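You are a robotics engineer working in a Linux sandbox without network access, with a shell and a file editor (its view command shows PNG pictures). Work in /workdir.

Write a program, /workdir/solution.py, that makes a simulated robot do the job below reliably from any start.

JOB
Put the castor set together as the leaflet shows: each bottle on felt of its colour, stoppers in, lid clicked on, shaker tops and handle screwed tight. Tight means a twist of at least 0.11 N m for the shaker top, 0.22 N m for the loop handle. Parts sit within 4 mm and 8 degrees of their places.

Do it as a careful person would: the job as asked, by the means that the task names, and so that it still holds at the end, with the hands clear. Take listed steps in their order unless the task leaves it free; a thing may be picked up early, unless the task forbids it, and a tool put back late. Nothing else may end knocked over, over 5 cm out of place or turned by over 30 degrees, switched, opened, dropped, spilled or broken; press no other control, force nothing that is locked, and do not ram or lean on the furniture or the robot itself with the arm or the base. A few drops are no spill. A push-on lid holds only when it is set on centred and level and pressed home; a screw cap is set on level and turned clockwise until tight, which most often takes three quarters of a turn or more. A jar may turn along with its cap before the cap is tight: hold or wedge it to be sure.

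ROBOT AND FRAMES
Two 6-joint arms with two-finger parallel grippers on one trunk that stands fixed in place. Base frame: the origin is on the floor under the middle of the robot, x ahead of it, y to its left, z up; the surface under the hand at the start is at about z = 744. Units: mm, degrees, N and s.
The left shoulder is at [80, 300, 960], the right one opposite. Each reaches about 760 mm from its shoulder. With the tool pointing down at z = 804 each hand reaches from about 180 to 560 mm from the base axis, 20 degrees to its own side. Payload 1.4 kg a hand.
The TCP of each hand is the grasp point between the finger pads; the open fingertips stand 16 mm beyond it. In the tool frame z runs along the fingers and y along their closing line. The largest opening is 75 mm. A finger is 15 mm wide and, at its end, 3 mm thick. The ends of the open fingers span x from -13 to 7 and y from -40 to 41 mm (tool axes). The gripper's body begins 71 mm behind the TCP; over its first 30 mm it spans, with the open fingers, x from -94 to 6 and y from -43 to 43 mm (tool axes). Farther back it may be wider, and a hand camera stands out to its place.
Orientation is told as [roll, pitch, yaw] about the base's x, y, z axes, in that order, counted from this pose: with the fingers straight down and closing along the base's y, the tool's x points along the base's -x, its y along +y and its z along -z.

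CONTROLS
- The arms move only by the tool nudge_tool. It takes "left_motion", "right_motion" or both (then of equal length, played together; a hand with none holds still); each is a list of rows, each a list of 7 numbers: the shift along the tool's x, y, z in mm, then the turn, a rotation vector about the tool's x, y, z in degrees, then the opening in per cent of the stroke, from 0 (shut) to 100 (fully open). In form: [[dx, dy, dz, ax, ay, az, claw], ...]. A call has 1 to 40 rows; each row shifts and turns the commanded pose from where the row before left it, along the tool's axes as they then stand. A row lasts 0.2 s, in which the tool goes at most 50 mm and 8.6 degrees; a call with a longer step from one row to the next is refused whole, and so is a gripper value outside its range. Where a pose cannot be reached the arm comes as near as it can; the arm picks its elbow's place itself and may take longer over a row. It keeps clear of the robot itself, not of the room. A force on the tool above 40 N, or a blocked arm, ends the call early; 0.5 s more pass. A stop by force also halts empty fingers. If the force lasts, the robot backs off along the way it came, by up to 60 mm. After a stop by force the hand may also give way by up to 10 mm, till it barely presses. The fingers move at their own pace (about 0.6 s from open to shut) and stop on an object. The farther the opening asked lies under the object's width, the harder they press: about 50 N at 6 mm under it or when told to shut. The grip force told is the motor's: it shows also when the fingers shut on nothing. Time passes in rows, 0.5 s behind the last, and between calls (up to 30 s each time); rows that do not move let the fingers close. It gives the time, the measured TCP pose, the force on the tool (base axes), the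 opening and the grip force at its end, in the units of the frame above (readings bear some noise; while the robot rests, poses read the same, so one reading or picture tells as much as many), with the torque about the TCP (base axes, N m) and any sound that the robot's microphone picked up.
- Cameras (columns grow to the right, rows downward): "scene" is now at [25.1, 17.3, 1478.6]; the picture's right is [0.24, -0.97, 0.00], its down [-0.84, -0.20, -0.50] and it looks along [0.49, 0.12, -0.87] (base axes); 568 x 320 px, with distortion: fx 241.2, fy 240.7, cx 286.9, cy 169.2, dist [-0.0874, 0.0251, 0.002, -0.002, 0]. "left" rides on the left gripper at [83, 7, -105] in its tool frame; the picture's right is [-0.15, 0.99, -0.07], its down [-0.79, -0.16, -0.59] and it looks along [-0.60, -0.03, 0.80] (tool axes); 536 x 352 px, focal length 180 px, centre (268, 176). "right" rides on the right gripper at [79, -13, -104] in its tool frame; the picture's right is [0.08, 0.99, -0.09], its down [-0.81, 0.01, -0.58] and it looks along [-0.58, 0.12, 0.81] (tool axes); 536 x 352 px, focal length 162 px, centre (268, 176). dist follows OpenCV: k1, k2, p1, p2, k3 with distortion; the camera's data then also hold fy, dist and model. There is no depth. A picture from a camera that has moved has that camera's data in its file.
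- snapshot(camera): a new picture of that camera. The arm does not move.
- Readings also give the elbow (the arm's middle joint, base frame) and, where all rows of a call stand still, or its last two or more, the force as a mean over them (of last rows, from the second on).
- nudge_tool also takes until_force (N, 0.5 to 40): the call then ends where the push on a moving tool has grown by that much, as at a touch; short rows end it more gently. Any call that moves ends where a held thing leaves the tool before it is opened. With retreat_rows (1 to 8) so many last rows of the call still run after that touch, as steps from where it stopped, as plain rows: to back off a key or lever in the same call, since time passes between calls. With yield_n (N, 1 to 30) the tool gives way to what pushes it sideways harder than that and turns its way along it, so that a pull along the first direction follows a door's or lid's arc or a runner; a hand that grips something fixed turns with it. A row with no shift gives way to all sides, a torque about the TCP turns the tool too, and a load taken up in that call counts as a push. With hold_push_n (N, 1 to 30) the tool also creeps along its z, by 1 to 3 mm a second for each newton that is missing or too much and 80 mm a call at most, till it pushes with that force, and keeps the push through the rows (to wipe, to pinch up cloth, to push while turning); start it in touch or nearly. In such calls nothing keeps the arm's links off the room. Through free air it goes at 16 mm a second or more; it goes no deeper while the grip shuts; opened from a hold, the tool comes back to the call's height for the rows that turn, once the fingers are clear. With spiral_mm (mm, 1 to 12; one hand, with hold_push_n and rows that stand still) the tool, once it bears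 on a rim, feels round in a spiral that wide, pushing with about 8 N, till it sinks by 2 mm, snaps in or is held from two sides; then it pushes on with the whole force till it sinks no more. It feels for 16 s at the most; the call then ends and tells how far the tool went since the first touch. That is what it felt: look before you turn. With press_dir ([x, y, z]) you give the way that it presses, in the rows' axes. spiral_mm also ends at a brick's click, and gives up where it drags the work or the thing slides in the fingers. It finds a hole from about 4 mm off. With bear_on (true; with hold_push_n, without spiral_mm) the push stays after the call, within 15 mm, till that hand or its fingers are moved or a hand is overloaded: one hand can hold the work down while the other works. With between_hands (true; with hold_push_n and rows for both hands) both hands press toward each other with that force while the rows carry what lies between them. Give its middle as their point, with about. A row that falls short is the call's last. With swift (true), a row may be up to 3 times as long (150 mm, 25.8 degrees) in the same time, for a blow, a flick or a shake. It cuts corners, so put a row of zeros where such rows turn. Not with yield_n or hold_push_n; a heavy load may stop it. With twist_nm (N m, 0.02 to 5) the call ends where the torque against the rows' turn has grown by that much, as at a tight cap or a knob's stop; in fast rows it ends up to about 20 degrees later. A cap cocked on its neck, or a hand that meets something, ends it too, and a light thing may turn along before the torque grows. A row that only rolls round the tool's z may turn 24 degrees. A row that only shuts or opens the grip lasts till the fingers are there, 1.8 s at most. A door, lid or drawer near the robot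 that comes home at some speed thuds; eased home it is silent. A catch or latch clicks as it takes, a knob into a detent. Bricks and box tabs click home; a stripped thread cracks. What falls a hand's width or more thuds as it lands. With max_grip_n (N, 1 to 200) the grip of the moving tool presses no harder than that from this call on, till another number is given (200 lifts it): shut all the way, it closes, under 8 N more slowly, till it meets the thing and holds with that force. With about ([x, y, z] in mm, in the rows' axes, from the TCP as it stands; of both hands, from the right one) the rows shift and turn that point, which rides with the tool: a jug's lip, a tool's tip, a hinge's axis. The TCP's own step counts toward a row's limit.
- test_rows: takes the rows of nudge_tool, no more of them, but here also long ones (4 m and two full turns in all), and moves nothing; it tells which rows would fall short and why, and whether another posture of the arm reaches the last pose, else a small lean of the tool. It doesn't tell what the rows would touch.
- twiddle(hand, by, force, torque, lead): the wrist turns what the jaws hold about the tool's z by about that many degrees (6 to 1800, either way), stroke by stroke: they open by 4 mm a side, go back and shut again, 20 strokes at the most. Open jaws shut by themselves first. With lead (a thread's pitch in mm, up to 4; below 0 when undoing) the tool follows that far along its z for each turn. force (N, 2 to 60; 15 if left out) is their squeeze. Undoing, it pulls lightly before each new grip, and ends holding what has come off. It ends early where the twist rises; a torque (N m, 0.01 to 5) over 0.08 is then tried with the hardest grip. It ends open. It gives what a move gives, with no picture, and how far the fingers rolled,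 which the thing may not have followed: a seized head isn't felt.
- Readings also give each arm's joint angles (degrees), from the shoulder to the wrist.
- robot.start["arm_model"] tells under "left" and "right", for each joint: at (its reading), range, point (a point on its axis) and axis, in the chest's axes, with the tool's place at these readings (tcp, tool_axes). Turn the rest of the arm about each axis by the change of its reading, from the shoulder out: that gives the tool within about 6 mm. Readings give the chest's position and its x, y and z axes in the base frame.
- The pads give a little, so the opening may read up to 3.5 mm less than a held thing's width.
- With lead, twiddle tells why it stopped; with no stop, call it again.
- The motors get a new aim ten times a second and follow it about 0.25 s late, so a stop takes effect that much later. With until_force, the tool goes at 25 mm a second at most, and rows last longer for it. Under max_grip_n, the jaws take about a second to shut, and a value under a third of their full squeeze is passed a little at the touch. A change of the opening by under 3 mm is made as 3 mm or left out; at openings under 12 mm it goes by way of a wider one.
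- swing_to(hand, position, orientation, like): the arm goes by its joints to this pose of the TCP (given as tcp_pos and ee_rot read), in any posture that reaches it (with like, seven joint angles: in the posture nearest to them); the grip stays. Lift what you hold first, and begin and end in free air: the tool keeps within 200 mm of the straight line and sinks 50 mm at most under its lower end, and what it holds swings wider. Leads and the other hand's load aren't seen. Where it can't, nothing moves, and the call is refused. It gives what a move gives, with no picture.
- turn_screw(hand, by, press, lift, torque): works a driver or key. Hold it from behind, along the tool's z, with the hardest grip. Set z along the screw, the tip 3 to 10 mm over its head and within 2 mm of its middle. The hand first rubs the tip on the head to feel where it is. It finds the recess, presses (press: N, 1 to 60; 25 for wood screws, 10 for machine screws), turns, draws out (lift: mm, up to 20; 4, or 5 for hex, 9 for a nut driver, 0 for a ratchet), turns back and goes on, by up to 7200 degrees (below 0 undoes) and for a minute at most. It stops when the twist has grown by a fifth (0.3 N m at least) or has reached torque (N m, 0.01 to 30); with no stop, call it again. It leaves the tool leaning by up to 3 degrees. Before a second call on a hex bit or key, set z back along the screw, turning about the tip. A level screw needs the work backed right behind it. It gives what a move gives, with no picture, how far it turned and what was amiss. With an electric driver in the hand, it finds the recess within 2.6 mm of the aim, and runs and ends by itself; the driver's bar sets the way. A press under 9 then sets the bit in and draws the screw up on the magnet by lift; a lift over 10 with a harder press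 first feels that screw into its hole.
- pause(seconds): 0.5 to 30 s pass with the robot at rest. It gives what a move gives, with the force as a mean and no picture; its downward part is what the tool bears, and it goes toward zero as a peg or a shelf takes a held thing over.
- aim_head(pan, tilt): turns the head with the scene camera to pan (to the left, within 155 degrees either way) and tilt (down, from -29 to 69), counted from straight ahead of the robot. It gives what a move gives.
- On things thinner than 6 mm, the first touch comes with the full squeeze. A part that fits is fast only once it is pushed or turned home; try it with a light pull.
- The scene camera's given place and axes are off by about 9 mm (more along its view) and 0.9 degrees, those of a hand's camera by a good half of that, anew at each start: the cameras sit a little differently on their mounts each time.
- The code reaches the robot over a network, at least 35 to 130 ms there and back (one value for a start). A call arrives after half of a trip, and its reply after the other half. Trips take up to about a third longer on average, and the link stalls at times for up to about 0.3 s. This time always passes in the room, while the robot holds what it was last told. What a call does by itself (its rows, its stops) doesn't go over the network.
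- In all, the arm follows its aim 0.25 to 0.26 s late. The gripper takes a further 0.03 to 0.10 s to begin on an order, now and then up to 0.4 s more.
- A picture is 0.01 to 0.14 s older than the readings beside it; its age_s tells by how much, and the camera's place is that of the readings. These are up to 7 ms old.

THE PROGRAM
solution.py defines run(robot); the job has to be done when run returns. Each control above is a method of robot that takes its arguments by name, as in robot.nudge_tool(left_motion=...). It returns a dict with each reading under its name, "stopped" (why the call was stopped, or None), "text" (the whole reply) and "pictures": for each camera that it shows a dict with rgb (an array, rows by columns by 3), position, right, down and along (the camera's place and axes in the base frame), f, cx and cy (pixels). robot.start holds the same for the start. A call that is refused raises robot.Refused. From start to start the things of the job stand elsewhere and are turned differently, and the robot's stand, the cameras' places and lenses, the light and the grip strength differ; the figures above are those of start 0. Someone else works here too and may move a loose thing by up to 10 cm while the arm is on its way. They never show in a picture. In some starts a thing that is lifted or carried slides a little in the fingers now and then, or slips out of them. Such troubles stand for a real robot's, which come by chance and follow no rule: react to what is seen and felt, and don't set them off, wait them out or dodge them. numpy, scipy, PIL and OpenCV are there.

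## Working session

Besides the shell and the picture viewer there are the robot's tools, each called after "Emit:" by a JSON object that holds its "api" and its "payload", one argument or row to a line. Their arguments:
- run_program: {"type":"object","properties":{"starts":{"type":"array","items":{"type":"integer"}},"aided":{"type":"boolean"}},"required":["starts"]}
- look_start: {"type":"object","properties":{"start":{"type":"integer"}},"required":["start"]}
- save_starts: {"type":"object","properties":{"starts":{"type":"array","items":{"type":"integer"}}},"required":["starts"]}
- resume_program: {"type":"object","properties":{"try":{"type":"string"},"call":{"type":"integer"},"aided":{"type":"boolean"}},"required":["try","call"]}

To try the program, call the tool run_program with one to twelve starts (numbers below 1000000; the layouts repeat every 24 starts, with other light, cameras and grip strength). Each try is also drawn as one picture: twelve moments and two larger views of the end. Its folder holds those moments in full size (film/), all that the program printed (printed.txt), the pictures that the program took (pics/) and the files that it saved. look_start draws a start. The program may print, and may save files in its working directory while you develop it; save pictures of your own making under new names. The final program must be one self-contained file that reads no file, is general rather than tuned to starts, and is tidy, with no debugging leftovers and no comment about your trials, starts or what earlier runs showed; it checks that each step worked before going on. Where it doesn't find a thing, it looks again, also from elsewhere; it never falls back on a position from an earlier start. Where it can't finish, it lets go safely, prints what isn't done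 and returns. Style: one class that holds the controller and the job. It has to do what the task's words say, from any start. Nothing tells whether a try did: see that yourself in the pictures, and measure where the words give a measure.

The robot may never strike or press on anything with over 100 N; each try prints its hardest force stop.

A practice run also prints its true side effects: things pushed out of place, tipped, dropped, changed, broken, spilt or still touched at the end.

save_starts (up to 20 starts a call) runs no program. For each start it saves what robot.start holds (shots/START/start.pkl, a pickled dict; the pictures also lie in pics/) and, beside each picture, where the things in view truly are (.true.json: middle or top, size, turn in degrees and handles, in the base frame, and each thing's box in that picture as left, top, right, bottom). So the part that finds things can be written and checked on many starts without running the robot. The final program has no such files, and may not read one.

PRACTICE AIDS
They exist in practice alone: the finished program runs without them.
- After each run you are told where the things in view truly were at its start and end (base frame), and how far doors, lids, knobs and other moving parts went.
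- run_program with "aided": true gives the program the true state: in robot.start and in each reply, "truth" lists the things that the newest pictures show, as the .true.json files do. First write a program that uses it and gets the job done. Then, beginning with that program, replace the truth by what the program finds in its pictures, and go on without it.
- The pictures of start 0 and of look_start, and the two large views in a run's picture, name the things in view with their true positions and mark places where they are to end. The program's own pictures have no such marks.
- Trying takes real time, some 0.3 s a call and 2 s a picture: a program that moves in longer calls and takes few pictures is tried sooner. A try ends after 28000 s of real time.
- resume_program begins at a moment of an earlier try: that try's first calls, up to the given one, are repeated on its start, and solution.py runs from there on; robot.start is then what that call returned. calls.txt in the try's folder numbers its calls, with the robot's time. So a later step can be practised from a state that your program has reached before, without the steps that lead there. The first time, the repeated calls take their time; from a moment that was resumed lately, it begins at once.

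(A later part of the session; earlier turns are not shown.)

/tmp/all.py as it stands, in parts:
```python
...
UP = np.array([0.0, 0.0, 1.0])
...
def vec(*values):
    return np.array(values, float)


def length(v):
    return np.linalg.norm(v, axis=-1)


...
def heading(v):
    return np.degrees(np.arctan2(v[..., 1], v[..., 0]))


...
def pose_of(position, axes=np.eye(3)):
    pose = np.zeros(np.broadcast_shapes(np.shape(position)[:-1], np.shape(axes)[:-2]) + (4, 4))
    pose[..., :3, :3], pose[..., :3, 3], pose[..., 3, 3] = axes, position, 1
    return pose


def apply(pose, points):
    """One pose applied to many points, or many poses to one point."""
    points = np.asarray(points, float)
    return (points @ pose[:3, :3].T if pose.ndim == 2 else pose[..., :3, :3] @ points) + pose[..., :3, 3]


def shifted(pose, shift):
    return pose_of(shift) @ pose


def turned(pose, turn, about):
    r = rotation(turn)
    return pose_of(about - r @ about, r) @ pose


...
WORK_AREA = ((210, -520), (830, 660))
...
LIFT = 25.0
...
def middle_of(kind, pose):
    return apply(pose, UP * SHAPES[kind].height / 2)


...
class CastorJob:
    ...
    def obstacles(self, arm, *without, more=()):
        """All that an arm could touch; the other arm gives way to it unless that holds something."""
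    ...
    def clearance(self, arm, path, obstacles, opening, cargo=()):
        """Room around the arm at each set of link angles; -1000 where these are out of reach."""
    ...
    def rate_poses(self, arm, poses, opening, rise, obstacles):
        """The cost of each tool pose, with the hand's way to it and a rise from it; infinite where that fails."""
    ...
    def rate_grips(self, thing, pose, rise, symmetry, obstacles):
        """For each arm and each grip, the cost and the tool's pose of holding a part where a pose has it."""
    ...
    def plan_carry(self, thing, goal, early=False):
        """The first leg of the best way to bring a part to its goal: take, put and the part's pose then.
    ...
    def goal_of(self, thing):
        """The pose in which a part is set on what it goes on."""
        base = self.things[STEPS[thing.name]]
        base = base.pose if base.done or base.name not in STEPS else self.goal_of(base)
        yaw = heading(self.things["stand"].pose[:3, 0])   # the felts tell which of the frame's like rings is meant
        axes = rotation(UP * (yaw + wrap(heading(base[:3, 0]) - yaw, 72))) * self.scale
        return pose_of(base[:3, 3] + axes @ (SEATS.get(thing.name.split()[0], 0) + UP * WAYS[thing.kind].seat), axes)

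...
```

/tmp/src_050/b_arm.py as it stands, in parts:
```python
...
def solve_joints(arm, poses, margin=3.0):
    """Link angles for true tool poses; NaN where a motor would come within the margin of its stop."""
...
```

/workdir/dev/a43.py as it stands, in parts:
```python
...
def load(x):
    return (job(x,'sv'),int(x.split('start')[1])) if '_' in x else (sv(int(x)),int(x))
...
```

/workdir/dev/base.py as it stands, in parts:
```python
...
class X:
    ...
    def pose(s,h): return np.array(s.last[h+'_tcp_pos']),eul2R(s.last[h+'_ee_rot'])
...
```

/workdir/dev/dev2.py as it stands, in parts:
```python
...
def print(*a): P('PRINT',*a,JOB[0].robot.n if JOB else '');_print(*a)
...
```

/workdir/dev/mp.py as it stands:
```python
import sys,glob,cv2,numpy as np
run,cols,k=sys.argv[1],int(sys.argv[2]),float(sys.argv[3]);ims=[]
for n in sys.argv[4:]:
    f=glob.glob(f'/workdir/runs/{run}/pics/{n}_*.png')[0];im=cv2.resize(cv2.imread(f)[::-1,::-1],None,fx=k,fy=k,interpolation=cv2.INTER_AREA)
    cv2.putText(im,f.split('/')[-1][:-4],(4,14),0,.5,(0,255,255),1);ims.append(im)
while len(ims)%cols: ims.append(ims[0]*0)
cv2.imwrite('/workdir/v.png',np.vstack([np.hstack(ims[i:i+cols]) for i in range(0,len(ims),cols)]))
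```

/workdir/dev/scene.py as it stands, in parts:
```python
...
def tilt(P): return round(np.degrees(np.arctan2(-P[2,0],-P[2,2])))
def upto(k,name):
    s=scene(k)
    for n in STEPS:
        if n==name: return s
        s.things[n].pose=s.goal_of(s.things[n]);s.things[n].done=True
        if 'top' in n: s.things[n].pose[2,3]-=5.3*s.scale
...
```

Emit:
{"api": "run_program", "payload": {
  "starts": [216,217,219,221,224,227,229,230,232,235,236,238]
}}

```text
start 216: the program ran to its end; ended at 2789 s after 1324 calls; force stops 0; side effects: none; picture: runs/050_start216/film.png
truly, at the start (base frame, mm): castor stand middle [485.0, 175.0, 788.0], turned 105.0 degrees; bottle frame middle [377.0, -186.0, 759.0], turned 10.0 degrees; red vinegar bottle middle [384.0, 407.0, 800.0], turned 62.0 degrees; yellow oil bottle middle [278.0, 338.0, 800.0], turned -9.0 degrees; green pepper shaker middle [431.0, 451.0, 792.0], turned 131.0 degrees; white salt shaker middle [252.0, 416.0, 792.0], turned 66.0 degrees; blue mustard jar middle [616.0, 405.0, 788.0], turned -3.0 degrees; glass stopper middle [642.0, -122.0, 767.0], turned 47.0 degrees; glass stopper middle [503.0, -217.0, 767.0], turned -47.0 degrees; shaker top middle [411.0, -61.0, 756.0], turned 122.0 degrees; shaker top middle [324.0, -51.0, 756.0], turned -51.0 degrees; mustard lid middle [336.0, 132.0, 761.0], turned -24.0 degrees; loop handle middle [619.0, -1.0, 755.0], turned -53.0 degrees; stopper holder middle [605.0, -198.0, 759.0], turned -52.0 degrees
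truly, at the end (base frame, mm): castor stand middle [485.0, 176.0, 788.0], turned 105.0 degrees; bottle frame middle [487.0, 172.0, 808.0], turned 33.0 degrees; red vinegar bottle middle [447.0, 131.0, 817.0], turned 25.0 degrees; yellow oil bottle middle [429.0, 198.0, 817.0], turned -41.0 degrees; green pepper shaker middle [488.0, 236.0, 809.0], turned 26.0 degrees; white salt shaker middle [516.0, 126.0, 809.0], turned -83.0 degrees; blue mustard jar middle [541.0, 191.0, 805.0], turned -38.0 degrees; glass stopper middle [448.0, 131.0, 880.0], turned 76.0 degrees; glass stopper middle [429.0, 199.0, 880.0], turned -16.0 degrees; shaker top middle [516.0, 126.0, 860.0], turned 75.0 degrees; shaker top middle [488.0, 236.0, 860.0], turned -99.0 degrees; mustard lid middle [541.0, 191.0, 856.0], turned -4.0 degrees; loop handle middle [485.0, 176.0, 898.0], turned 142.0 degrees
Trying again: the stopper 2 is not where it was.
The castor set is assembled.

start 217: the program ran to its end; ended at 2762 s after 1216 calls; force stops 0; side effects: none; picture: runs/050_start217/film.png
truly, at the start (base frame, mm): castor stand middle [584.0, -10.0, 790.0], turned -17.0 degrees; bottle frame middle [514.0, -273.0, 761.0], turned -74.0 degrees; red vinegar bottle middle [729.0, 247.0, 801.0], turned 9.0 degrees; yellow oil bottle middle [324.0, 214.0, 801.0], turned 44.0 degrees; green pepper shaker middle [322.0, 326.0, 794.0], turned -20.0 degrees; white salt shaker middle [561.0, 222.0, 794.0], turned 68.0 degrees; blue mustard jar middle [512.0, 325.0, 790.0], turned -105.0 degrees; glass stopper middle [371.0, -184.0, 769.0], turned 2.0 degrees; glass stopper middle [560.0, -387.0, 769.0], turned 85.0 degrees; shaker top middle [432.0, 283.0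, 758.0], turned -23.0 degrees; shaker top middle [363.0, -73.0, 758.0], turned -168.0 degrees; mustard lid middle [663.0, 224.0, 764.0], turned 117.0 degrees; loop handle middle [738.0, -215.0, 757.0], turned 11.0 degrees
truly, at the end (base frame, mm): castor stand middle [583.0, -10.0, 790.0], turned -17.0 degrees; bottle frame middle [581.0, -15.0, 810.0], turned -17.0 degrees; red vinegar bottle middle [564.0, 47.0, 818.0], turned -1.0 degrees; yellow oil bottle middle [631.0, 25.0, 818.0], turned 76.0 degrees; green pepper shaker middle [631.0, -43.0, 811.0], turned -145.0 degrees; white salt shaker middle [524.0, -10.0, 811.0], turned -20.0 degrees; blue mustard jar middle [565.0, -66.0, 807.0], turned -159.0 degrees; glass stopper middle [565.0, 47.0, 881.0], turned 35.0 degrees; glass stopper middle [631.0, 25.0, 881.0], turned 134.0 degrees; shaker top middle [524.0, -10.0, 861.0], turned 30.0 degrees; shaker top middle [631.0, -43.0, 861.0], turned -92.0 degrees; mustard lid middle [565.0, -66.0, 857.0], turned 75.0 degrees; loop handle middle [762.0, -237.0, 757.0], turned 48.0 degrees
Trying again: the handle has slipped out of the fingers.
Trying again: no grip brings the handle to its place.
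Trying again: no grip brings the handle to its place.
Trying again: no grip brings the handle to its place.
Trying again: no grip brings the handle to its place.
Trying again: no grip brings the handle to its place.
Trying again: no grip brings the handle to its place.
Trying again: no grip brings the handle to its place.
Trying again: no grip brings the handle to its place.
Not done: handle.

start 219: the program ran to its end; ended at 4481 s after 1714 calls; force stops 0; side effects: none; picture: runs/050_start219/film.png
truly, at the start (base frame, mm): castor stand middle [509.0, 167.0, 781.0], turned -101.0 degrees; bottle frame middle [390.0, -85.0, 752.0], turned 139.0 degrees; red vinegar bottle middle [379.0, 275.0, 793.0], turned -110.0 degrees; yellow oil bottle middle [637.0, 454.0, 793.0], turned -109.0 degrees; green pepper shaker middle [394.0, 355.0, 785.0], turned -13.0 degrees; white salt shaker middle [424.0, 423.0, 785.0], turned 150.0 degrees; blue mustard jar middle [445.0, 306.0, 781.0], turned 27.0 degrees; glass stopper middle [330.0, 96.0, 760.0], turned 165.0 degrees; glass stopper middle [278.0, 63.0, 760.0], turned 62.0 degrees; shaker top middle [543.0, 341.0, 749.0], turned -11.0 degrees; shaker top middle [657.0, 260.0, 749.0], turned 102.0 degrees; mustard lid middle [559.0, 590.0, 754.0], turned -172.0 degrees; loop handle middle [617.0, -33.0, 750.0], turned -156.0 degrees; stopper holder middle [554.0, -85.0, 752.0], turned -99.0 degrees
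truly, at the end (base frame, mm): castor stand middle [532.0, 150.0, 781.0], turned -83.0 degrees; bottle frame middle [529.0, 155.0, 801.0], turned -154.0 degrees; red vinegar bottle middle [574.0, 191.0, 810.0], turned -106.0 degrees; yellow oil bottle middle [584.0, 122.0, 810.0], turned -125.0 degrees; green pepper shaker middle [520.0, 92.0, 802.0], turned -106.0 degrees; white salt shaker middle [506.0, 203.0, 802.0], turned 100.0 degrees; blue mustard jar middle [472.0, 141.0, 798.0], turned 28.0 degrees; glass stopper middle [574.0, 191.0, 873.0], turned -133.0 degrees; glass stopper middle [584.0, 122.0, 874.0], turned 138.0 degrees; shaker top middle [506.0, 203.0, 853.0], turned 74.0 degrees; shaker top middle [520.0, 92.0, 853.0], turned 161.0 degrees; mustard lid middle [535.0, 680.0, 754.0], turned -178.0 degrees; loop handle middle [361.0, -81.0, 748.0], turned 46.0 degrees
Trying again: the green shaker has slipped out of the fingers.
Trying again: the lid is not where it was.
Trying again: the lid cannot be found.
Trying again: the lid cannot be found.
Trying again: the lid cannot be found.
Trying again: the frame is not where it was.
Trying again: no grip brings the frame to its place.
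Trying again: the frame cannot be found.
Trying again: the frame cannot be found.
Trying again: the frame cannot be found.
Not done: frame, lid, handle.

start 221: the program ran to its end; ended at 3002 s after 1399 calls; force stops 0; side effects: none; picture: runs/050_start221/film.png
truly, at the start (base frame, mm): castor stand middle [573.0, 47.0, 776.0], turned 173.0 degrees; bottle frame middle [339.0, -133.0, 747.0], turned -111.0 degrees; red vinegar bottle middle [414.0, 320.0, 787.0], turned 109.0 degrees; yellow oil bottle middle [574.0, 240.0, 787.0], turned 180.0 degrees; green pepper shaker middle [580.0, 483.0, 780.0], turned 161.0 degrees; white salt shaker middle [349.0, 150.0, 780.0], turned 17.0 degrees; blue mustard jar middle [511.0, 263.0, 775.0], turned 85.0 degrees; glass stopper middle [567.0, -330.0, 755.0], turned -48.0 degrees; glass stopper middle [461.0, -178.0, 755.0], turned -169.0 degrees; shaker top middle [391.0, 34.0, 744.0], turned 14.0 degrees; shaker top middle [377.0, 417.0, 744.0], turned 27.0 degrees; mustard lid middle [331.0, 205.0, 749.0], turned 68.0 degrees; loop handle middle [601.0, -190.0, 745.0], turned -34.0 degrees; stopper holder middle [528.0, -219.0, 747.0], turned -98.0 degrees
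truly, at the end (base frame, mm): castor stand middle [572.0, 47.0, 776.0], turned 173.0 degrees; bottle frame middle [568.0, 44.0, 796.0], turned -43.0 degrees; red vinegar bottle middle [600.0, -3.0, 804.0], turned 79.0 degrees; yellow oil bottle middle [533.0, 6.0, 804.0], turned 151.0 degrees; green pepper shaker middle [519.0, 73.0, 797.0], turned 73.0 degrees; white salt shaker middle [629.0, 59.0, 797.0], turned -15.0 degrees; blue mustard jar middle [580.0, 106.0, 792.0], turned 70.0 degrees; glass stopper middle [533.0, 6.0, 867.0], turned -14.0 degrees; glass stopper middle [600.0, -3.0, 867.0], turned -150.0 degrees; shaker top middle [629.0, 59.0, 846.0], turned -47.0 degrees; shaker top middle [519.0, 73.0, 846.0], turned -94.0 degrees; mustard lid middle [580.0, 106.0, 843.0], turned 105.0 degrees; loop handle middle [572.0, 47.0, 884.0], turned 89.0 degrees
Trying again: the top 2 is not where it was.
The castor set is assembled.

start 224: the program ran to its end; ended at 3457 s after 1607 calls; force stops 0; side effects: none; picture: runs/050_start224/film.png
truly, at the start (base frame, mm): castor stand middle [481.0, -38.0, 778.0], turned 165.0 degrees; bottle frame middle [320.0, -292.0, 751.0], turned -149.0 degrees; red vinegar bottle middle [469.0, 152.0, 788.0], turned -104.0 degrees; yellow oil bottle middle [495.0, 406.0, 788.0], turned 158.0 degrees; green pepper shaker middle [352.0, 397.0, 781.0], turned -178.0 degrees; white salt shaker middle [652.0, 43.0, 781.0], turned -109.0 degrees; blue mustard jar middle [393.0, 132.0, 778.0], turned -77.0 degrees; glass stopper middle [457.0, -318.0, 759.0], turned -4.0 degrees; glass stopper middle [651.0, -95.0, 759.0], turned -52.0 degrees; shaker top middle [412.0, 393.0, 749.0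], turned 142.0 degrees; shaker top middle [523.0, 97.0, 749.0], turned -30.0 degrees; mustard lid middle [300.0, 25.0, 754.0], turned -101.0 degrees; loop handle middle [463.0, -437.0, 748.0], turned -120.0 degrees; stopper holder middle [585.0, -301.0, 751.0], turned -47.0 degrees
truly, at the end (base frame, mm): castor stand middle [482.0, -38.0, 778.0], turned 165.0 degrees; bottle frame middle [478.0, -40.0, 796.0], turned -51.0 degrees; red vinegar bottle middle [502.0, -87.0, 804.0], turned -115.0 degrees; yellow oil bottle middle [441.0, -70.0, 804.0], turned 97.0 degrees; green pepper shaker middle [437.0, -7.0, 797.0], turned 48.0 degrees; white salt shaker middle [535.0, -35.0, 797.0], turned -173.0 degrees; blue mustard jar middle [496.0, 15.0, 793.0], turned -171.0 degrees; glass stopper middle [440.0, -70.0, 861.0], turned 30.0 degrees; glass stopper middle [501.0, -87.0, 861.0], turned -34.0 degrees; shaker top middle [437.0, -8.0, 843.0], turned -149.0 degrees; shaker top middle [535.0, -35.0, 843.0], turned 108.0 degrees; mustard lid middle [496.0, 15.0, 839.0], turned -82.0 degrees; loop handle middle [482.0, -38.0, 877.0], turned 58.0 degrees
Trying again: the yellow bottle has slipped out of the fingers.
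Trying again: the blue jar has slipped out of the fingers.
Trying again: the top 1 is not where it was.
Trying again: the hand does not get to the top 1.
Trying again: the hand does not get to the top 1.
The castor set is assembled.

start 227: the program ran to its end; ended at 2651 s after 1215 calls; force stops 0; side effects: none; picture: runs/050_start227/film.png
truly, at the start (base frame, mm): castor stand middle [428.0, 48.0, 786.0], turned -73.0 degrees; bottle frame middle [313.0, -159.0, 761.0], turned -168.0 degrees; red vinegar bottle middle [438.0, 237.0, 796.0], turned 147.0 degrees; yellow oil bottle middle [557.0, 181.0, 796.0], turned -8.0 degrees; green pepper shaker middle [305.0, 265.0, 790.0], turned 152.0 degrees; white salt shaker middle [390.0, 258.0, 790.0], turned -155.0 degrees; blue mustard jar middle [533.0, 245.0, 786.0], turned -121.0 degrees; glass stopper middle [503.0, -291.0, 768.0], turned -160.0 degrees; glass stopper middle [303.0, 76.0, 768.0], turned 6.0 degrees; shaker top middle [638.0, 411.0, 759.0], turned -56.0 degrees; shaker top middle [475.0, 431.0, 759.0], turned -58.0 degrees; mustard lid middle [562.0, 311.0, 763.0], turned -157.0 degrees; loop handle middle [371.0, -314.0, 757.0], turned 59.0 degrees; stopper holder middle [457.0, -238.0, 761.0], turned -150.0 degrees
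truly, at the end (base frame, mm): castor stand middle [428.0, 48.0, 786.0], turned -74.0 degrees; bottle frame middle [425.0, 52.0, 804.0], turned -146.0 degrees; red vinegar bottle middle [459.0, 88.0, 811.0], turned 129.0 degrees; yellow oil bottle middle [475.0, 30.0, 811.0], turned -23.0 degrees; green pepper shaker middle [426.0, -5.0, 805.0], turned -48.0 degrees; white salt shaker middle [399.0, 90.0, 805.0], turned 46.0 degrees; blue mustard jar middle [378.0, 33.0, 801.0], turned -160.0 degrees; glass stopper middle [475.0, 30.0, 866.0], turned -119.0 degrees; glass stopper middle [459.0, 88.0, 866.0], turned 51.0 degrees; shaker top middle [399.0, 90.0, 848.0], turned 166.0 degrees; shaker top middle [426.0, -5.0, 848.0], turned 62.0 degrees; mustard lid middle [378.0, 33.0, 845.0], turned 164.0 degrees; loop handle middle [428.0, 48.0, 881.0], turned 166.0 degrees
The castor set is assembled.

start 229: the program ran to its end; ended at 3262 s after 1488 calls; force stops 0; side effects: none; picture: runs/050_start229/film.png
truly, at the start (base frame, mm): castor stand middle [457.0, 62.0, 772.0], turned -102.0 degrees; bottle frame middle [367.0, -260.0, 746.0], turned 43.0 degrees; red vinegar bottle middle [312.0, 426.0, 782.0], turned 173.0 degrees; yellow oil bottle middle [553.0, 188.0, 782.0], turned 177.0 degrees; green pepper shaker middle [316.0, 257.0, 775.0], turned 30.0 degrees; white salt shaker middle [564.0, 425.0, 775.0], turned -153.0 degrees; blue mustard jar middle [523.0, 235.0, 771.0], turned -47.0 degrees; glass stopper middle [610.0, 92.0, 753.0], turned 23.0 degrees; glass stopper middle [622.0, -181.0, 753.0], turned 72.0 degrees; shaker top middle [631.0, 274.0, 744.0], turned -119.0 degrees; shaker top middle [313.0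, 77.0, 744.0], turned -32.0 degrees; mustard lid middle [452.0, 259.0, 748.0], turned -8.0 degrees; loop handle middle [602.0, -256.0, 746.0], turned 122.0 degrees; stopper holder middle [559.0, -201.0, 746.0], turned -93.0 degrees
truly, at the end (base frame, mm): castor stand middle [457.0, 62.0, 772.0], turned -103.0 degrees; bottle frame middle [460.0, 59.0, 789.0], turned 41.0 degrees; red vinegar bottle middle [504.0, 84.0, 797.0], turned 106.0 degrees; yellow oil bottle middle [491.0, 24.0, 797.0], turned 160.0 degrees; green pepper shaker middle [429.0, 18.0, 790.0], turned -62.0 degrees; white salt shaker middle [451.0, 115.0, 790.0], turned -150.0 degrees; blue mustard jar middle [405.0, 74.0, 786.0], turned -68.0 degrees; glass stopper middle [504.0, 84.0, 853.0], turned 30.0 degrees; glass stopper middle [491.0, 24.0, 853.0], turned 95.0 degrees; shaker top middle [451.0, 115.0, 835.0], turned -147.0 degrees; shaker top middle [429.0, 18.0, 835.0], turned 130.0 degrees; mustard lid middle [405.0, 74.0, 831.0], turned -43.0 degrees; loop handle middle [457.0, 62.0, 868.0], turned -72.0 degrees
Trying again: the frame has slipped out of the fingers.
Trying again: the white shaker has slipped out of the fingers.
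Trying again: the top 1 does not get tight.
The castor set is assembled.

start 230: the program ran to its end; ended at 2887 s after 1359 calls; force stops 0; side effects: none; picture: runs/050_start230/film.png
truly, at the start (base frame, mm): castor stand middle [423.0, 263.0, 781.0], turned -172.0 degrees; bottle frame middle [349.0, 49.0, 753.0], turned -106.0 degrees; red vinegar bottle middle [258.0, 454.0, 792.0], turned -69.0 degrees; yellow oil bottle middle [439.0, 476.0, 792.0], turned -12.0 degrees; green pepper shaker middle [262.0, 314.0, 784.0], turned 76.0 degrees; white salt shaker middle [324.0, 537.0, 784.0], turned -12.0 degrees; blue mustard jar middle [637.0, 514.0, 780.0], turned -68.0 degrees; glass stopper middle [233.0, 199.0, 761.0], turned -81.0 degrees; glass stopper middle [575.0, -12.0, 761.0], turned 41.0 degrees; shaker top middle [501.0, 549.0, 751.0], turned 168.0 degrees; shaker top middle [301.0, 244.0, 751.0], turned -43.0 degrees; mustard lid middle [521.0, 618.0, 755.0], turned 93.0 degrees; loop handle middle [483.0, -54.0, 750.0], turned 12.0 degrees; stopper holder middle [528.0, -39.0, 753.0], turned -81.0 degrees
truly, at the end (base frame, mm): castor stand middle [423.0, 264.0, 781.0], turned -172.0 degrees; bottle frame middle [417.0, 264.0, 800.0], turned -99.0 degrees; red vinegar bottle middle [461.0, 224.0, 808.0], turned -113.0 degrees; yellow oil bottle middle [396.0, 215.0, 808.0], turned -56.0 degrees; green pepper shaker middle [367.0, 274.0, 801.0], turned 20.0 degrees; white salt shaker middle [472.0, 288.0, 801.0], turned -120.0 degrees; blue mustard jar middle [414.0, 319.0, 797.0], turned -81.0 degrees; glass stopper middle [395.0, 215.0, 868.0], turned -17.0 degrees; glass stopper middle [461.0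, 224.0, 868.0], turned 44.0 degrees; shaker top middle [472.0, 288.0, 848.0], turned -44.0 degrees; shaker top middle [367.0, 274.0, 848.0], turned -96.0 degrees; mustard lid middle [414.0, 319.0, 845.0], turned 67.0 degrees; loop handle middle [423.0, 264.0, 884.0], turned 63.0 degrees
Trying again: it found no way there; nothing moved.
The castor set is assembled.

start 232: the program ran to its end; ended at 2789 s after 1280 calls; force stops 0; side effects: none; picture: runs/050_start232/film.png
truly, at the start (base frame, mm): castor stand middle [424.0, 189.0, 776.0], turned -119.0 degrees; bottle frame middle [425.0, -224.0, 746.0], turned -60.0 degrees; red vinegar bottle middle [380.0, 344.0, 787.0], turned -170.0 degrees; yellow oil bottle middle [251.0, 417.0, 787.0], turned 18.0 degrees; green pepper shaker middle [598.0, 348.0, 780.0], turned 19.0 degrees; white salt shaker middle [413.0, 448.0, 780.0], turned 97.0 degrees; blue mustard jar middle [258.0, 326.0, 775.0], turned -66.0 degrees; glass stopper middle [564.0, -153.0, 768.0], turned 54.0 degrees; glass stopper middle [602.0, 194.0, 755.0], turned 43.0 degrees; shaker top middle [345.0, 505.0, 744.0], turned 72.0 degrees; shaker top middle [415.0, 549.0, 744.0], turned 84.0 degrees; mustard lid middle [592.0, 285.0, 749.0], turned 7.0 degrees; loop handle middle [677.0, -42.0, 742.0], turned -105.0 degrees; stopper holder middle [578.0, -89.0, 746.0], turned -79.0 degrees
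truly, at the end (base frame, mm): castor stand middle [424.0, 190.0, 776.0], turned -119.0 degrees; bottle frame middle [419.0, 186.0, 796.0], turned -47.0 degrees; red vinegar bottle middle [483.0, 196.0, 805.0], turned 155.0 degrees; yellow oil bottle middle [448.0, 135.0, 805.0], turned -33.0 degrees; green pepper shaker middle [380.0, 148.0, 797.0], turned -59.0 degrees; white salt shaker middle [435.0, 248.0, 797.0], turned -16.0 degrees; blue mustard jar middle [372.0, 219.0, 793.0], turned -102.0 degrees; glass stopper middle [483.0, 196.0, 869.0], turned 82.0 degrees; glass stopper middle [448.0, 136.0, 868.0], turned 54.0 degrees; shaker top middle [435.0, 248.0, 848.0], turned -157.0 degrees; shaker top middle [380.0, 148.0, 848.0], turned -152.0 degrees; mustard lid middle [372.0, 219.0, 844.0], turned -13.0 degrees; loop handle middle [424.0, 190.0, 886.0], turned 64.0 degrees
Trying again: the handle has slipped out of the fingers.
Trying again: the handle has slipped out of the fingers.
Trying again: the handle has slipped out of the fingers.
The castor set is assembled.

start 235: the program ran to its end; ended at 2745 s after 1278 calls; force stops 0; side effects: none; picture: runs/050_start235/film.png
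truly, at the start (base frame, mm): castor stand middle [476.0, 50.0, 788.0], turned -97.0 degrees; bottle frame middle [371.0, -216.0, 761.0], turned -62.0 degrees; red vinegar bottle middle [545.0, 176.0, 799.0], turned 176.0 degrees; yellow oil bottle middle [598.0, 12.0, 799.0], turned 3.0 degrees; green pepper shaker middle [268.0, 250.0, 792.0], turned -81.0 degrees; white salt shaker middle [611.0, 103.0, 792.0], turned 161.0 degrees; blue mustard jar middle [337.0, 364.0, 788.0], turned 3.0 degrees; glass stopper middle [525.0, -190.0, 781.0], turned -21.0 degrees; glass stopper middle [486.0, -258.0, 769.0], turned -138.0 degrees; shaker top middle [331.0, -72.0, 759.0], turned -85.0 degrees; shaker top middle [280.0, 179.0, 759.0], turned 91.0 degrees; mustard lid middle [330.0, 109.0, 763.0], turned -170.0 degrees; loop handle middle [658.0, -135.0, 757.0], turned -63.0 degrees; stopper holder middle [557.0, -213.0, 761.0], turned -78.0 degrees
truly, at the end (base frame, mm): castor stand middle [476.0, 50.0, 788.0], turned -98.0 degrees; bottle frame middle [473.0, 46.0, 807.0], turned -26.0 degrees; red vinegar bottle middle [524.0, 77.0, 815.0], turned 159.0 degrees; yellow oil bottle middle [515.0, 13.0, 815.0], turned 1.0 degrees; green pepper shaker middle [452.0, 0.0, 808.0], turned -80.0 degrees; white salt shaker middle [467.0, 105.0, 808.0], turned 33.0 degrees; blue mustard jar middle [422.0, 58.0, 804.0], turned -45.0 degrees; glass stopper middle [524.0, 77.0, 873.0], turned 7.0 degrees; glass stopper middle [515.0, 13.0, 873.0], turned -106.0 degrees; shaker top middle [467.0, 105.0, 854.0], turned 11.0 degrees; shaker top middle [452.0, 0.0, 854.0], turned -100.0 degrees; mustard lid middle [422.0, 58.0, 851.0], turned -171.0 degrees; loop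 handle middle [476.0, 50.0, 890.0], turned -39.0 degrees
The castor set is assembled.

start 236: the program ran to its end; ended at 2666 s after 1257 calls; force stops 0; side effects: none; picture: runs/050_start236/film.png
truly, at the start (base frame, mm): castor stand middle [484.0, -133.0, 778.0], turned -99.0 degrees; bottle frame middle [684.0, -325.0, 750.0], turned -91.0 degrees; red vinegar bottle middle [557.0, 293.0, 788.0], turned -18.0 degrees; yellow oil bottle middle [713.0, 96.0, 788.0], turned 136.0 degrees; green pepper shaker middle [525.0, 78.0, 781.0], turned 102.0 degrees; white salt shaker middle [688.0, 204.0, 781.0], turned 18.0 degrees; blue mustard jar middle [485.0, 193.0, 777.0], turned 161.0 degrees; glass stopper middle [702.0, -120.0, 758.0], turned -137.0 degrees; glass stopper middle [531.0, -455.0, 758.0], turned -128.0 degrees; shaker top middle [464.0, 273.0, 748.0], turned 55.0 degrees; shaker top middle [733.0, 305.0, 748.0], turned 144.0 degrees; mustard lid middle [440.0, 43.0, 753.0], turned -44.0 degrees; loop handle middle [389.0, -354.0, 751.0], turned -126.0 degrees; stopper holder middle [456.0, -347.0, 750.0], turned 56.0 degrees; leaflet middle [460.0, 785.0, 869.0], turned 173.0 degrees
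truly, at the end (base frame, mm): castor stand middle [484.0, -133.0, 777.0], turned -99.0 degrees; bottle frame middle [479.0, -133.0, 796.0], turned -99.0 degrees; red vinegar bottle middle [532.0, -109.0, 804.0], turned -63.0 degrees; yellow oil bottle middle [522.0, -172.0, 804.0], turned 105.0 degrees; green pepper shaker middle [460.0, -182.0, 797.0], turned 20.0 degrees; white salt shaker middle [475.0, -81.0, 797.0], turned -72.0 degrees; blue mustard jar middle [429.0, -125.0, 793.0], turned 129.0 degrees; glass stopper middle [532.0, -109.0, 862.0], turned -138.0 degrees; glass stopper middle [521.0, -172.0, 862.0], turned -99.0 degrees; shaker top middle [475.0, -81.0, 843.0], turned 10.0 degrees; shaker top middle [460.0, -182.0, 843.0], turned 20.0 degrees; mustard lid middle [429.0, -125.0, 840.0], turned -60.0 degrees; loop handle middle [484.0, -133.0, 878.0], turned 126.0 degrees
Trying again: the fingers missed the top 2.
The castor set is assembled.

start 238: the program ran to its end; ended at 2889 s after 1376 calls; force stops 0; side effects: none; picture: runs/050_start238/film.png
truly, at the start (base frame, mm): castor stand middle [484.0, 196.0, 782.0], turned -8.0 degrees; bottle frame middle [427.0, -120.0, 752.0], turned 54.0 degrees; red vinegar bottle middle [335.0, 288.0, 793.0], turned -141.0 degrees; yellow oil bottle middle [312.0, 195.0, 793.0], turned -21.0 degrees; green pepper shaker middle [415.0, 471.0, 785.0], turned -63.0 degrees; white salt shaker middle [523.0, 519.0, 785.0], turned -104.0 degrees; blue mustard jar middle [489.0, 428.0, 781.0], turned 173.0 degrees; glass stopper middle [638.0, -43.0, 761.0], turned 86.0 degrees; glass stopper middle [541.0, -14.0, 774.0], turned -15.0 degrees; shaker top middle [304.0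, 85.0, 750.0], turned 68.0 degrees; shaker top middle [325.0, 412.0, 750.0], turned 111.0 degrees; mustard lid middle [340.0, 22.0, 755.0], turned 121.0 degrees; loop handle middle [608.0, 34.0, 753.0], turned 170.0 degrees; stopper holder middle [603.0, -85.0, 752.0], turned -60.0 degrees
truly, at the end (base frame, mm): castor stand middle [484.0, 196.0, 782.0], turned -8.0 degrees; bottle frame middle [489.0, 194.0, 801.0], turned 63.0 degrees; red vinegar bottle middle [456.0, 247.0, 810.0], turned -155.0 degrees; yellow oil bottle middle [525.0, 238.0, 810.0], turned -6.0 degrees; green pepper shaker middle [537.0, 170.0, 802.0], turned -150.0 degrees; white salt shaker middle [425.0, 186.0, 802.0], turned -45.0 degrees; blue mustard jar middle [475.0, 139.0, 798.0], turned 134.0 degrees; glass stopper middle [525.0, 239.0, 875.0], turned 101.0 degrees; glass stopper middle [457.0, 247.0, 873.0], turned -3.0 degrees; shaker top middle [537.0, 170.0, 852.0], turned 156.0 degrees; shaker top middle [425.0, 186.0, 852.0], turned 141.0 degrees; mustard lid middle [475.0, 139.0, 849.0], turned 150.0 degrees; loop handle middle [484.0, 196.0, 890.0], turned 0.0 degrees
Trying again: the white shaker has slipped out of the fingers.
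Trying again: the handle is not where it was.
The castor set is assembled.
```

```bash
cd /workdir
ls runs/050_start219/pics/*.png | sed 's/.*\///;s/.png//' | sort -n | awk -F_ '$1>1000{printf "%s%s ",$1,substr($2,1,1)}'; echo; echo; ls runs/050_start217/pics/*.png | sed 's/.*\///;s/.png//' | sort -n | awk -F_ '$1>1130{printf "%s%s ",$1,substr($2,1,1)}'; ls runs/050_start219/film
```

```text
1001l 1003l 1005l 1009l 1011l 1013l 1015l 1017l 1019l 1021l 1023l 1026r 1028r 1030r 1032r 1034r 1037r 1039r 1041r 1046l 1048l 1050l 1052l 1054l 1056l 1058l 1060l 1063r 1065r 1067r 1069r 1071r 1074r 1076r 1078r 1085l 1087l 1089l 1092l 1094l 1098l 1100l 1102l 1104l 1106l 1108l 1110l 1112l 1115r 1117r 1119r 1121r 1123r 1125r 1127r 1129r 1135l 1137l 1139l 1141l 1143l 1145l 1147l 1149l 1152r 1154r 1156r 1158r 1160r 1162r 1164r 1166r 1174l 1176l 1178l 1180l 1182l 1186l 1188l 1190l 1192l 1194l 1196l 1198l 1200l 1203r 1205r 1207r 1209r 1211r 1213r 1215r 1217r 1222r 1224r 1226r 1228r 1230r 1234l 1236l 1238l 1240l 1242l 1244l 1246l 1248l 1251r 1253r 1255r 1257r 1259r 1261r 1263r 1265r 1272r 1274r 1276r 1282r 1297r 1299r 1301r 1303r 1305r 1311r 1314r 1317r 1319r 1321l 1323l 1408r 1410r 1412r 1414l 1416l 1419r 1421r 1423r 1425r 1427r 1433l 1435l 1437l 1440l 1442l 1445l 1447l 1450l 1453r 1455r 1457r 1459r 1461r 1463r 1466r 1468r 1484r 1486r 1488r 1490r 1492r 1499l 1501l 1503l 1505l 1507l 1509l 1511l 1513l 1517r 1519r 1521r 1523r 1525r 1527r 1529r 1531r 1538l 1540l 1542l 1544l 1546l 1548l 1550l 1552l 1555r 1557r 1559r 1561r 1563r 1565r 1567r 1569r 1580r 1582r 1584r 1586r 1588r 1595l 1597l 1599l 1601l 1603l 1605l 1607l 1609l 1612r 1614r 1616r 1618r 1620r 1622r 1624r 1626r 1634l 1636l 1638l 1640l 1642l 1646l 1648l 1650l 1652l 1654l 1658l 1660l 1662l 1664l 1666l 1668l 1670l 1672l 1675r 1677r 1679r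 1681r 1683r 1685r 1687r 1689r 1700r 1702r 1704r 1706r 1708r 1715l 1717l 1719l 1721l 1723l 1725l 1727l 1729l 1732r 1734r 1736r 1738r 1740r 1742r 1744r 1746r 1753l 1755l 1757l 1759l 1762l 1764l 1766l 1768l 1771r 1773r 1775r 1777r 1779r 1781r 1783r 1785r 

1131r 1135r 1137r 1139r 1141r 1143r 1146r 1148r 1150r 1152r 1154r 1157r 1159r 1161r 1163r 1167l 1170l 1172l 1174l 1176l 1178l 1180l 1182l 1185r 1187r 1189r 1191r 1193r 1195r 1197r 1199r 1203r 1205r 1207r 1209r 1211r 1215r 1217r 1219r 1221r 1223r 1225r 1227r 1229r 1231r 1233r 1235r 1237r 1239r 1241r 1243r 1246r 1248r 1250r 1252r 1254r 1256r 1258r 1260r 1262r 1264r 1266r 1268r 1270r 1272r 1274r 1276r 1278r 1280r 1282r 1284r 00_0s.png
01_73s.png
02_171s.png
03_399s.png
04_785s.png
05_1085s.png
06_1496s.png
07_2065s.png
08_2850s.png
09_3335s.png
10_3907s.png
11_4481s.png
```

View /workdir/runs/050_start219/film.png

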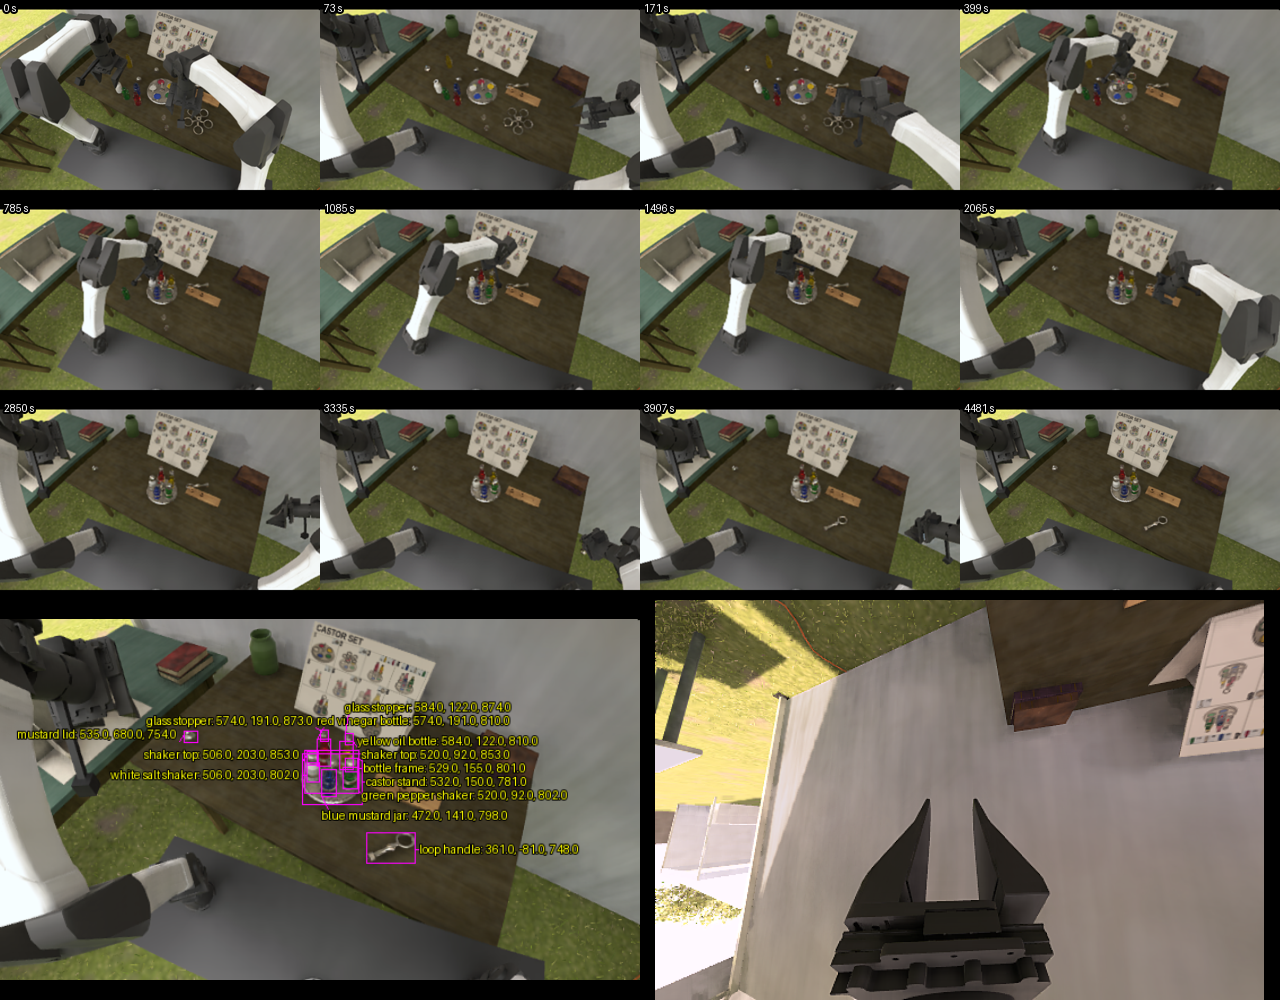

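```bash
cd /workdir && python3 dev/mp.py 050_start219 4 0.75 1305 1311 1317 1319 1321 1323 1412 1414 && cp v.png v2.png && python3 dev/mp.py 050_start217 4 0.75 1131 1135 1137 1143 && python3 -c "
import cv2,numpy as np
cv2.imwrite('v.png',np.vstack([cv2.imread('v2.png'),cv2.imread('v.png')]))"; sed -n '1255,1350p' runs/050_start219/calls.txt | awk '{printf "%s:%s%s ",$1,$2,($4=="nudge_tool"?"":" "$4)}'; ls runs/050_start217/pics/*.png | sed 's/.*\///;s/.png//' | sort -n | awk -F_ '$1>1090&&$1<1140{printf "%s%s ",$1,substr($2,1,1)}'
```

```text
1255:3040.4 1256:3042.2 1257:3044.0 1258:3044.9 1259:3045.7 1260:3046.5 1261:3047.7 1262:3049.4 1263:3051.3 1264:3053.1 1265:3054.9 1266:3056.7 1267:3058.4 1268:3060.2 1269:3061.2 1270:3062.1 1271:3063.1 1272:3063.9 1273:3064.6 1274:3065.8 1275:3069.6 1276:3071.7 1277:3075.1 1278:3077.5 1279:3079.3 1280:3081.0 1281:3082.8 1282:3084.6 1283:3086.4 1284:3088.1 1285:3089.1 1286:3089.9 1287:3090.8 1288:3093.8 1289:3095.6 1290:3097.5 1291:3099.2 1292:3101.0 1293:3102.0 1294:3102.8 1295:3103.7 1296:3106.1 1297:3107.9 1298:3109.6 1299:3111.4 1300:3113.1 1301:3114.9 1302:3116.7 1303:3118.7 1304:3119.6 1305:3120.4 1306:3121.4 1307:3123.9 1308:3125.7 1309:3127.5 1310:3129.2 1311:3131.0 1312:3132.8 1313:3133.8 1314:3134.5 1315:3135.5 1316:3137.9 1317:3139.6 1318:3141.4 1319:3143.2 1320:3144.9 1321:3146.7 1322:3147.7 1323:3148.4 1324:3149.4 1325:3152.2 1326:3153.9 1327:3155.7 1328:3157.5 1329:3158.5 1330:3159.2 1331:3160.2 1332:3162.6 1333:3167.7 1334:3167.8 snapshot 1335:3176.3 1336:3176.3 snapshot 1337:3183.0 1338:3183.0 snapshot 1339:3190.8 1340:3190.8 snapshot 1341:3197.4 1342:3197.4 snapshot 1343:3203.7 1344:3208.6 1345:3208.6 snapshot 1346:3212.4 1347:3212.8 snapshot 1348:3216.8 1349:3216.9 snapshot 1350:3223.0 1102l 1104l 1108r 1110r 1112r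 1118r 1123r 1125r 1127r 1129r 1131r 1135r 1137r 1139r 
```

View /workdir/v.png

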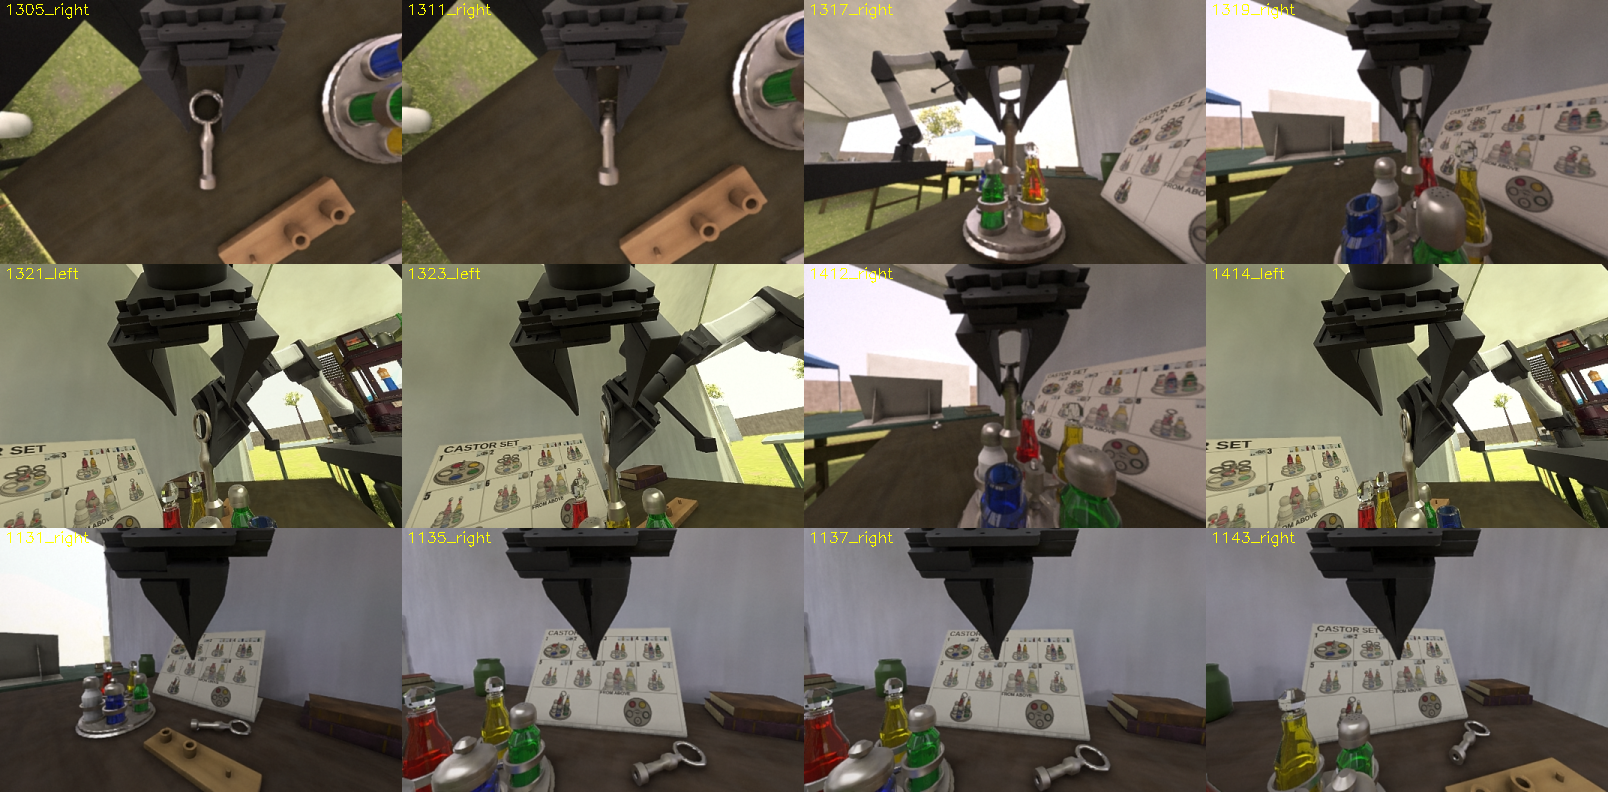

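```bash
cd /workdir/dev && export OPENBLAS_NUM_THREADS=1 && grep -n "def gripper_balls" -A32 ../src/b_arm.py | head -64; cat > a54.py <<'E'
from scene import *
import json
s=upto(3,'lid');a=s.arms['right']
for n in(1319,1412):
    j=json.load(open(f'/workdir/runs/050_start219/pics/{n}_right.json'));C=pose_of(j['position'],np.array([j['right'],j['down'],j['along']]).T);T=C@inverse(a.mount)
    print(n,'cam',C[:3,3],'tool',T[:3,3],tilt(T),'az of cam',heading(C[:3,3]-vec(509,167,0)),length((C[:3,3]-vec(509,167,0))[:2]))
h=s.things['handle'];g=s.goal_of(h)
t,p,h.pose=s.plan_carry(h,g);t,p,_=s.plan_carry(h,g);a=t.arm;print(a.hand,tilt(p.tool),p.cost,apply(p.tool,a.mount[:3,3]))
poses=turned(p.tool,np.multiply.outer(np.arange(0,120,7.5),-UP),g[:3,3]);O=s.obstacles(a,h)
print(s.rate_poses(a,poses,36,0,O));print(s.clearance(a,solve_joints(a,poses,3),O,23))
s=upto(1,'handle');h=s.things['handle'];m=middle_of('handle',h.pose);h.pose=shifted(turned(h.pose,UP*37,m),vec(762,-237,m[2])-m)
print('foot',h.pose[:3,3],'loop',apply(h.pose,UP*112),'leaflet',s.leaflet[[1,3,5,7]])
for name,O in(('all',{k:s.obstacles(a,h) for k,a in s.arms.items()}),('none',{k:cKDTree([[0,0,0]]) for k in s.arms})):
    c=sorted(s.rate_grips(h,h.pose,LIFT,2,O),key=lambda c:c.cost);print(name,sum(x.cost<1e9 for x in c),[(x.arm.hand,round(x.width),tilt(x.tool),round(min(x.cost,999))) for x in c[:5]])
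E
python3 a54.py
```

```text
221:def gripper_balls(opening):
222-    """Balls (x, y, z, radius) in the tool's frame that cover the gripper."""
223-    balls = [(x, y, -86, 24) for x in (-75, -45, -12) for y in (-34, 0, 34)] + [(-44, 0, -115, 34), (-44, 0, -165, 45)]
224-    for z in (14.5, 9, 3, -4, -13, -24, -37, -52, -63):
225-        r = finger_thickness(z) / 2
226-        for x in np.linspace(7 - r, finger_back(z) + r, int((7 - finger_back(z)) / (r + 4)) + 1):
227-            balls += [(x, side * (opening / 2 + r), z, r) for side in (1, -1)]
228-    return np.array(balls)
229-
230-
231-def arm_balls(arm, path, opening, cargo=()):
232-    """Centres (for each set of link angles) and radii of the balls that cover forearm, hand, camera and cargo."""
233-    tool, points, _ = chain(arm, path)
234-    camera = apply(camera_mount(arm), [0, 0, -12])
235-    bracket = np.c_[np.linspace([0, 0, -122], camera, 5), [10, 10, 10, 10, 21]]
236-    balls = np.vstack([gripper_balls(opening), bracket, *cargo])
237-    centres = balls[:, :3] @ np.swapaxes(tool[:, :3, :3], 1, 2) + tool[:, None, :3, 3]
238-    links = np.array([[0, 0, 1], [0, 1, 0], [0.3, 0.7, 0], [0.6, 0.4, 0], [1, 0, 0]]) @ points[:, 2:5]
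239-    return apply(arm_base(arm), np.concatenate([centres, links], 1)), np.r_[balls[:, 3], np.full(5, 52)]
240-
241-
242-def cargo_of(arm):
243-    if arm.held is None:
244-        return ()
245-    shape = arm.held.shape
246-    points = apply(arm.grip, thinned(shape.skin, max(shape.height, 2 * shape.radius) / 9))
247-    return np.c_[points, np.full(len(points), 2)]
248-
249-
1319 cam [405.3  72.3 922.7] tool [497.28 170.82 934.79] 56 az of cam -137.5973222940126 140.4342550804468
1412 cam [406.1  69.4 922. ] tool [498.08 167.96 933.71] 56 az of cam -136.5141991601787 141.82443372000466
left 56 5.184040712756882 [373.6  217.37 887.92]
[5.18 5.23 5.28 5.33 5.39 5.46 5.53 5.62 5.72 5.85 8.    inf  inf  inf  inf  inf]
[   35.06    34.2     33.63    33.39    33.48    33.15    32.15    30.38    28.26    26.26    23.96    21.94 -1000.   -1000.   -1000.   -1000.  ]
foot [ 708.65 -187.07  759.25] loop [ 795.93 -268.76  755.6 ] leaflet [[ 715.84  138.19  735.3 ]
 [ 856.63  183.08  996.38]
 [ 851.69 -287.87  735.3 ]
 [ 992.48 -242.98  996.38]]
all 0 [('left', 23, 118, 999), ('left', 23, 37, 999), ('left', 23, 33, 999), ('left', 23, 32, 999), ('left', 23, 32, 999)]
none 0 [('left', 23, 118, 999), ('left', 23, 37, 999), ('left', 23, 33, 999), ('left', 23, 32, 999), ('left', 23, 32, 999)]
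```

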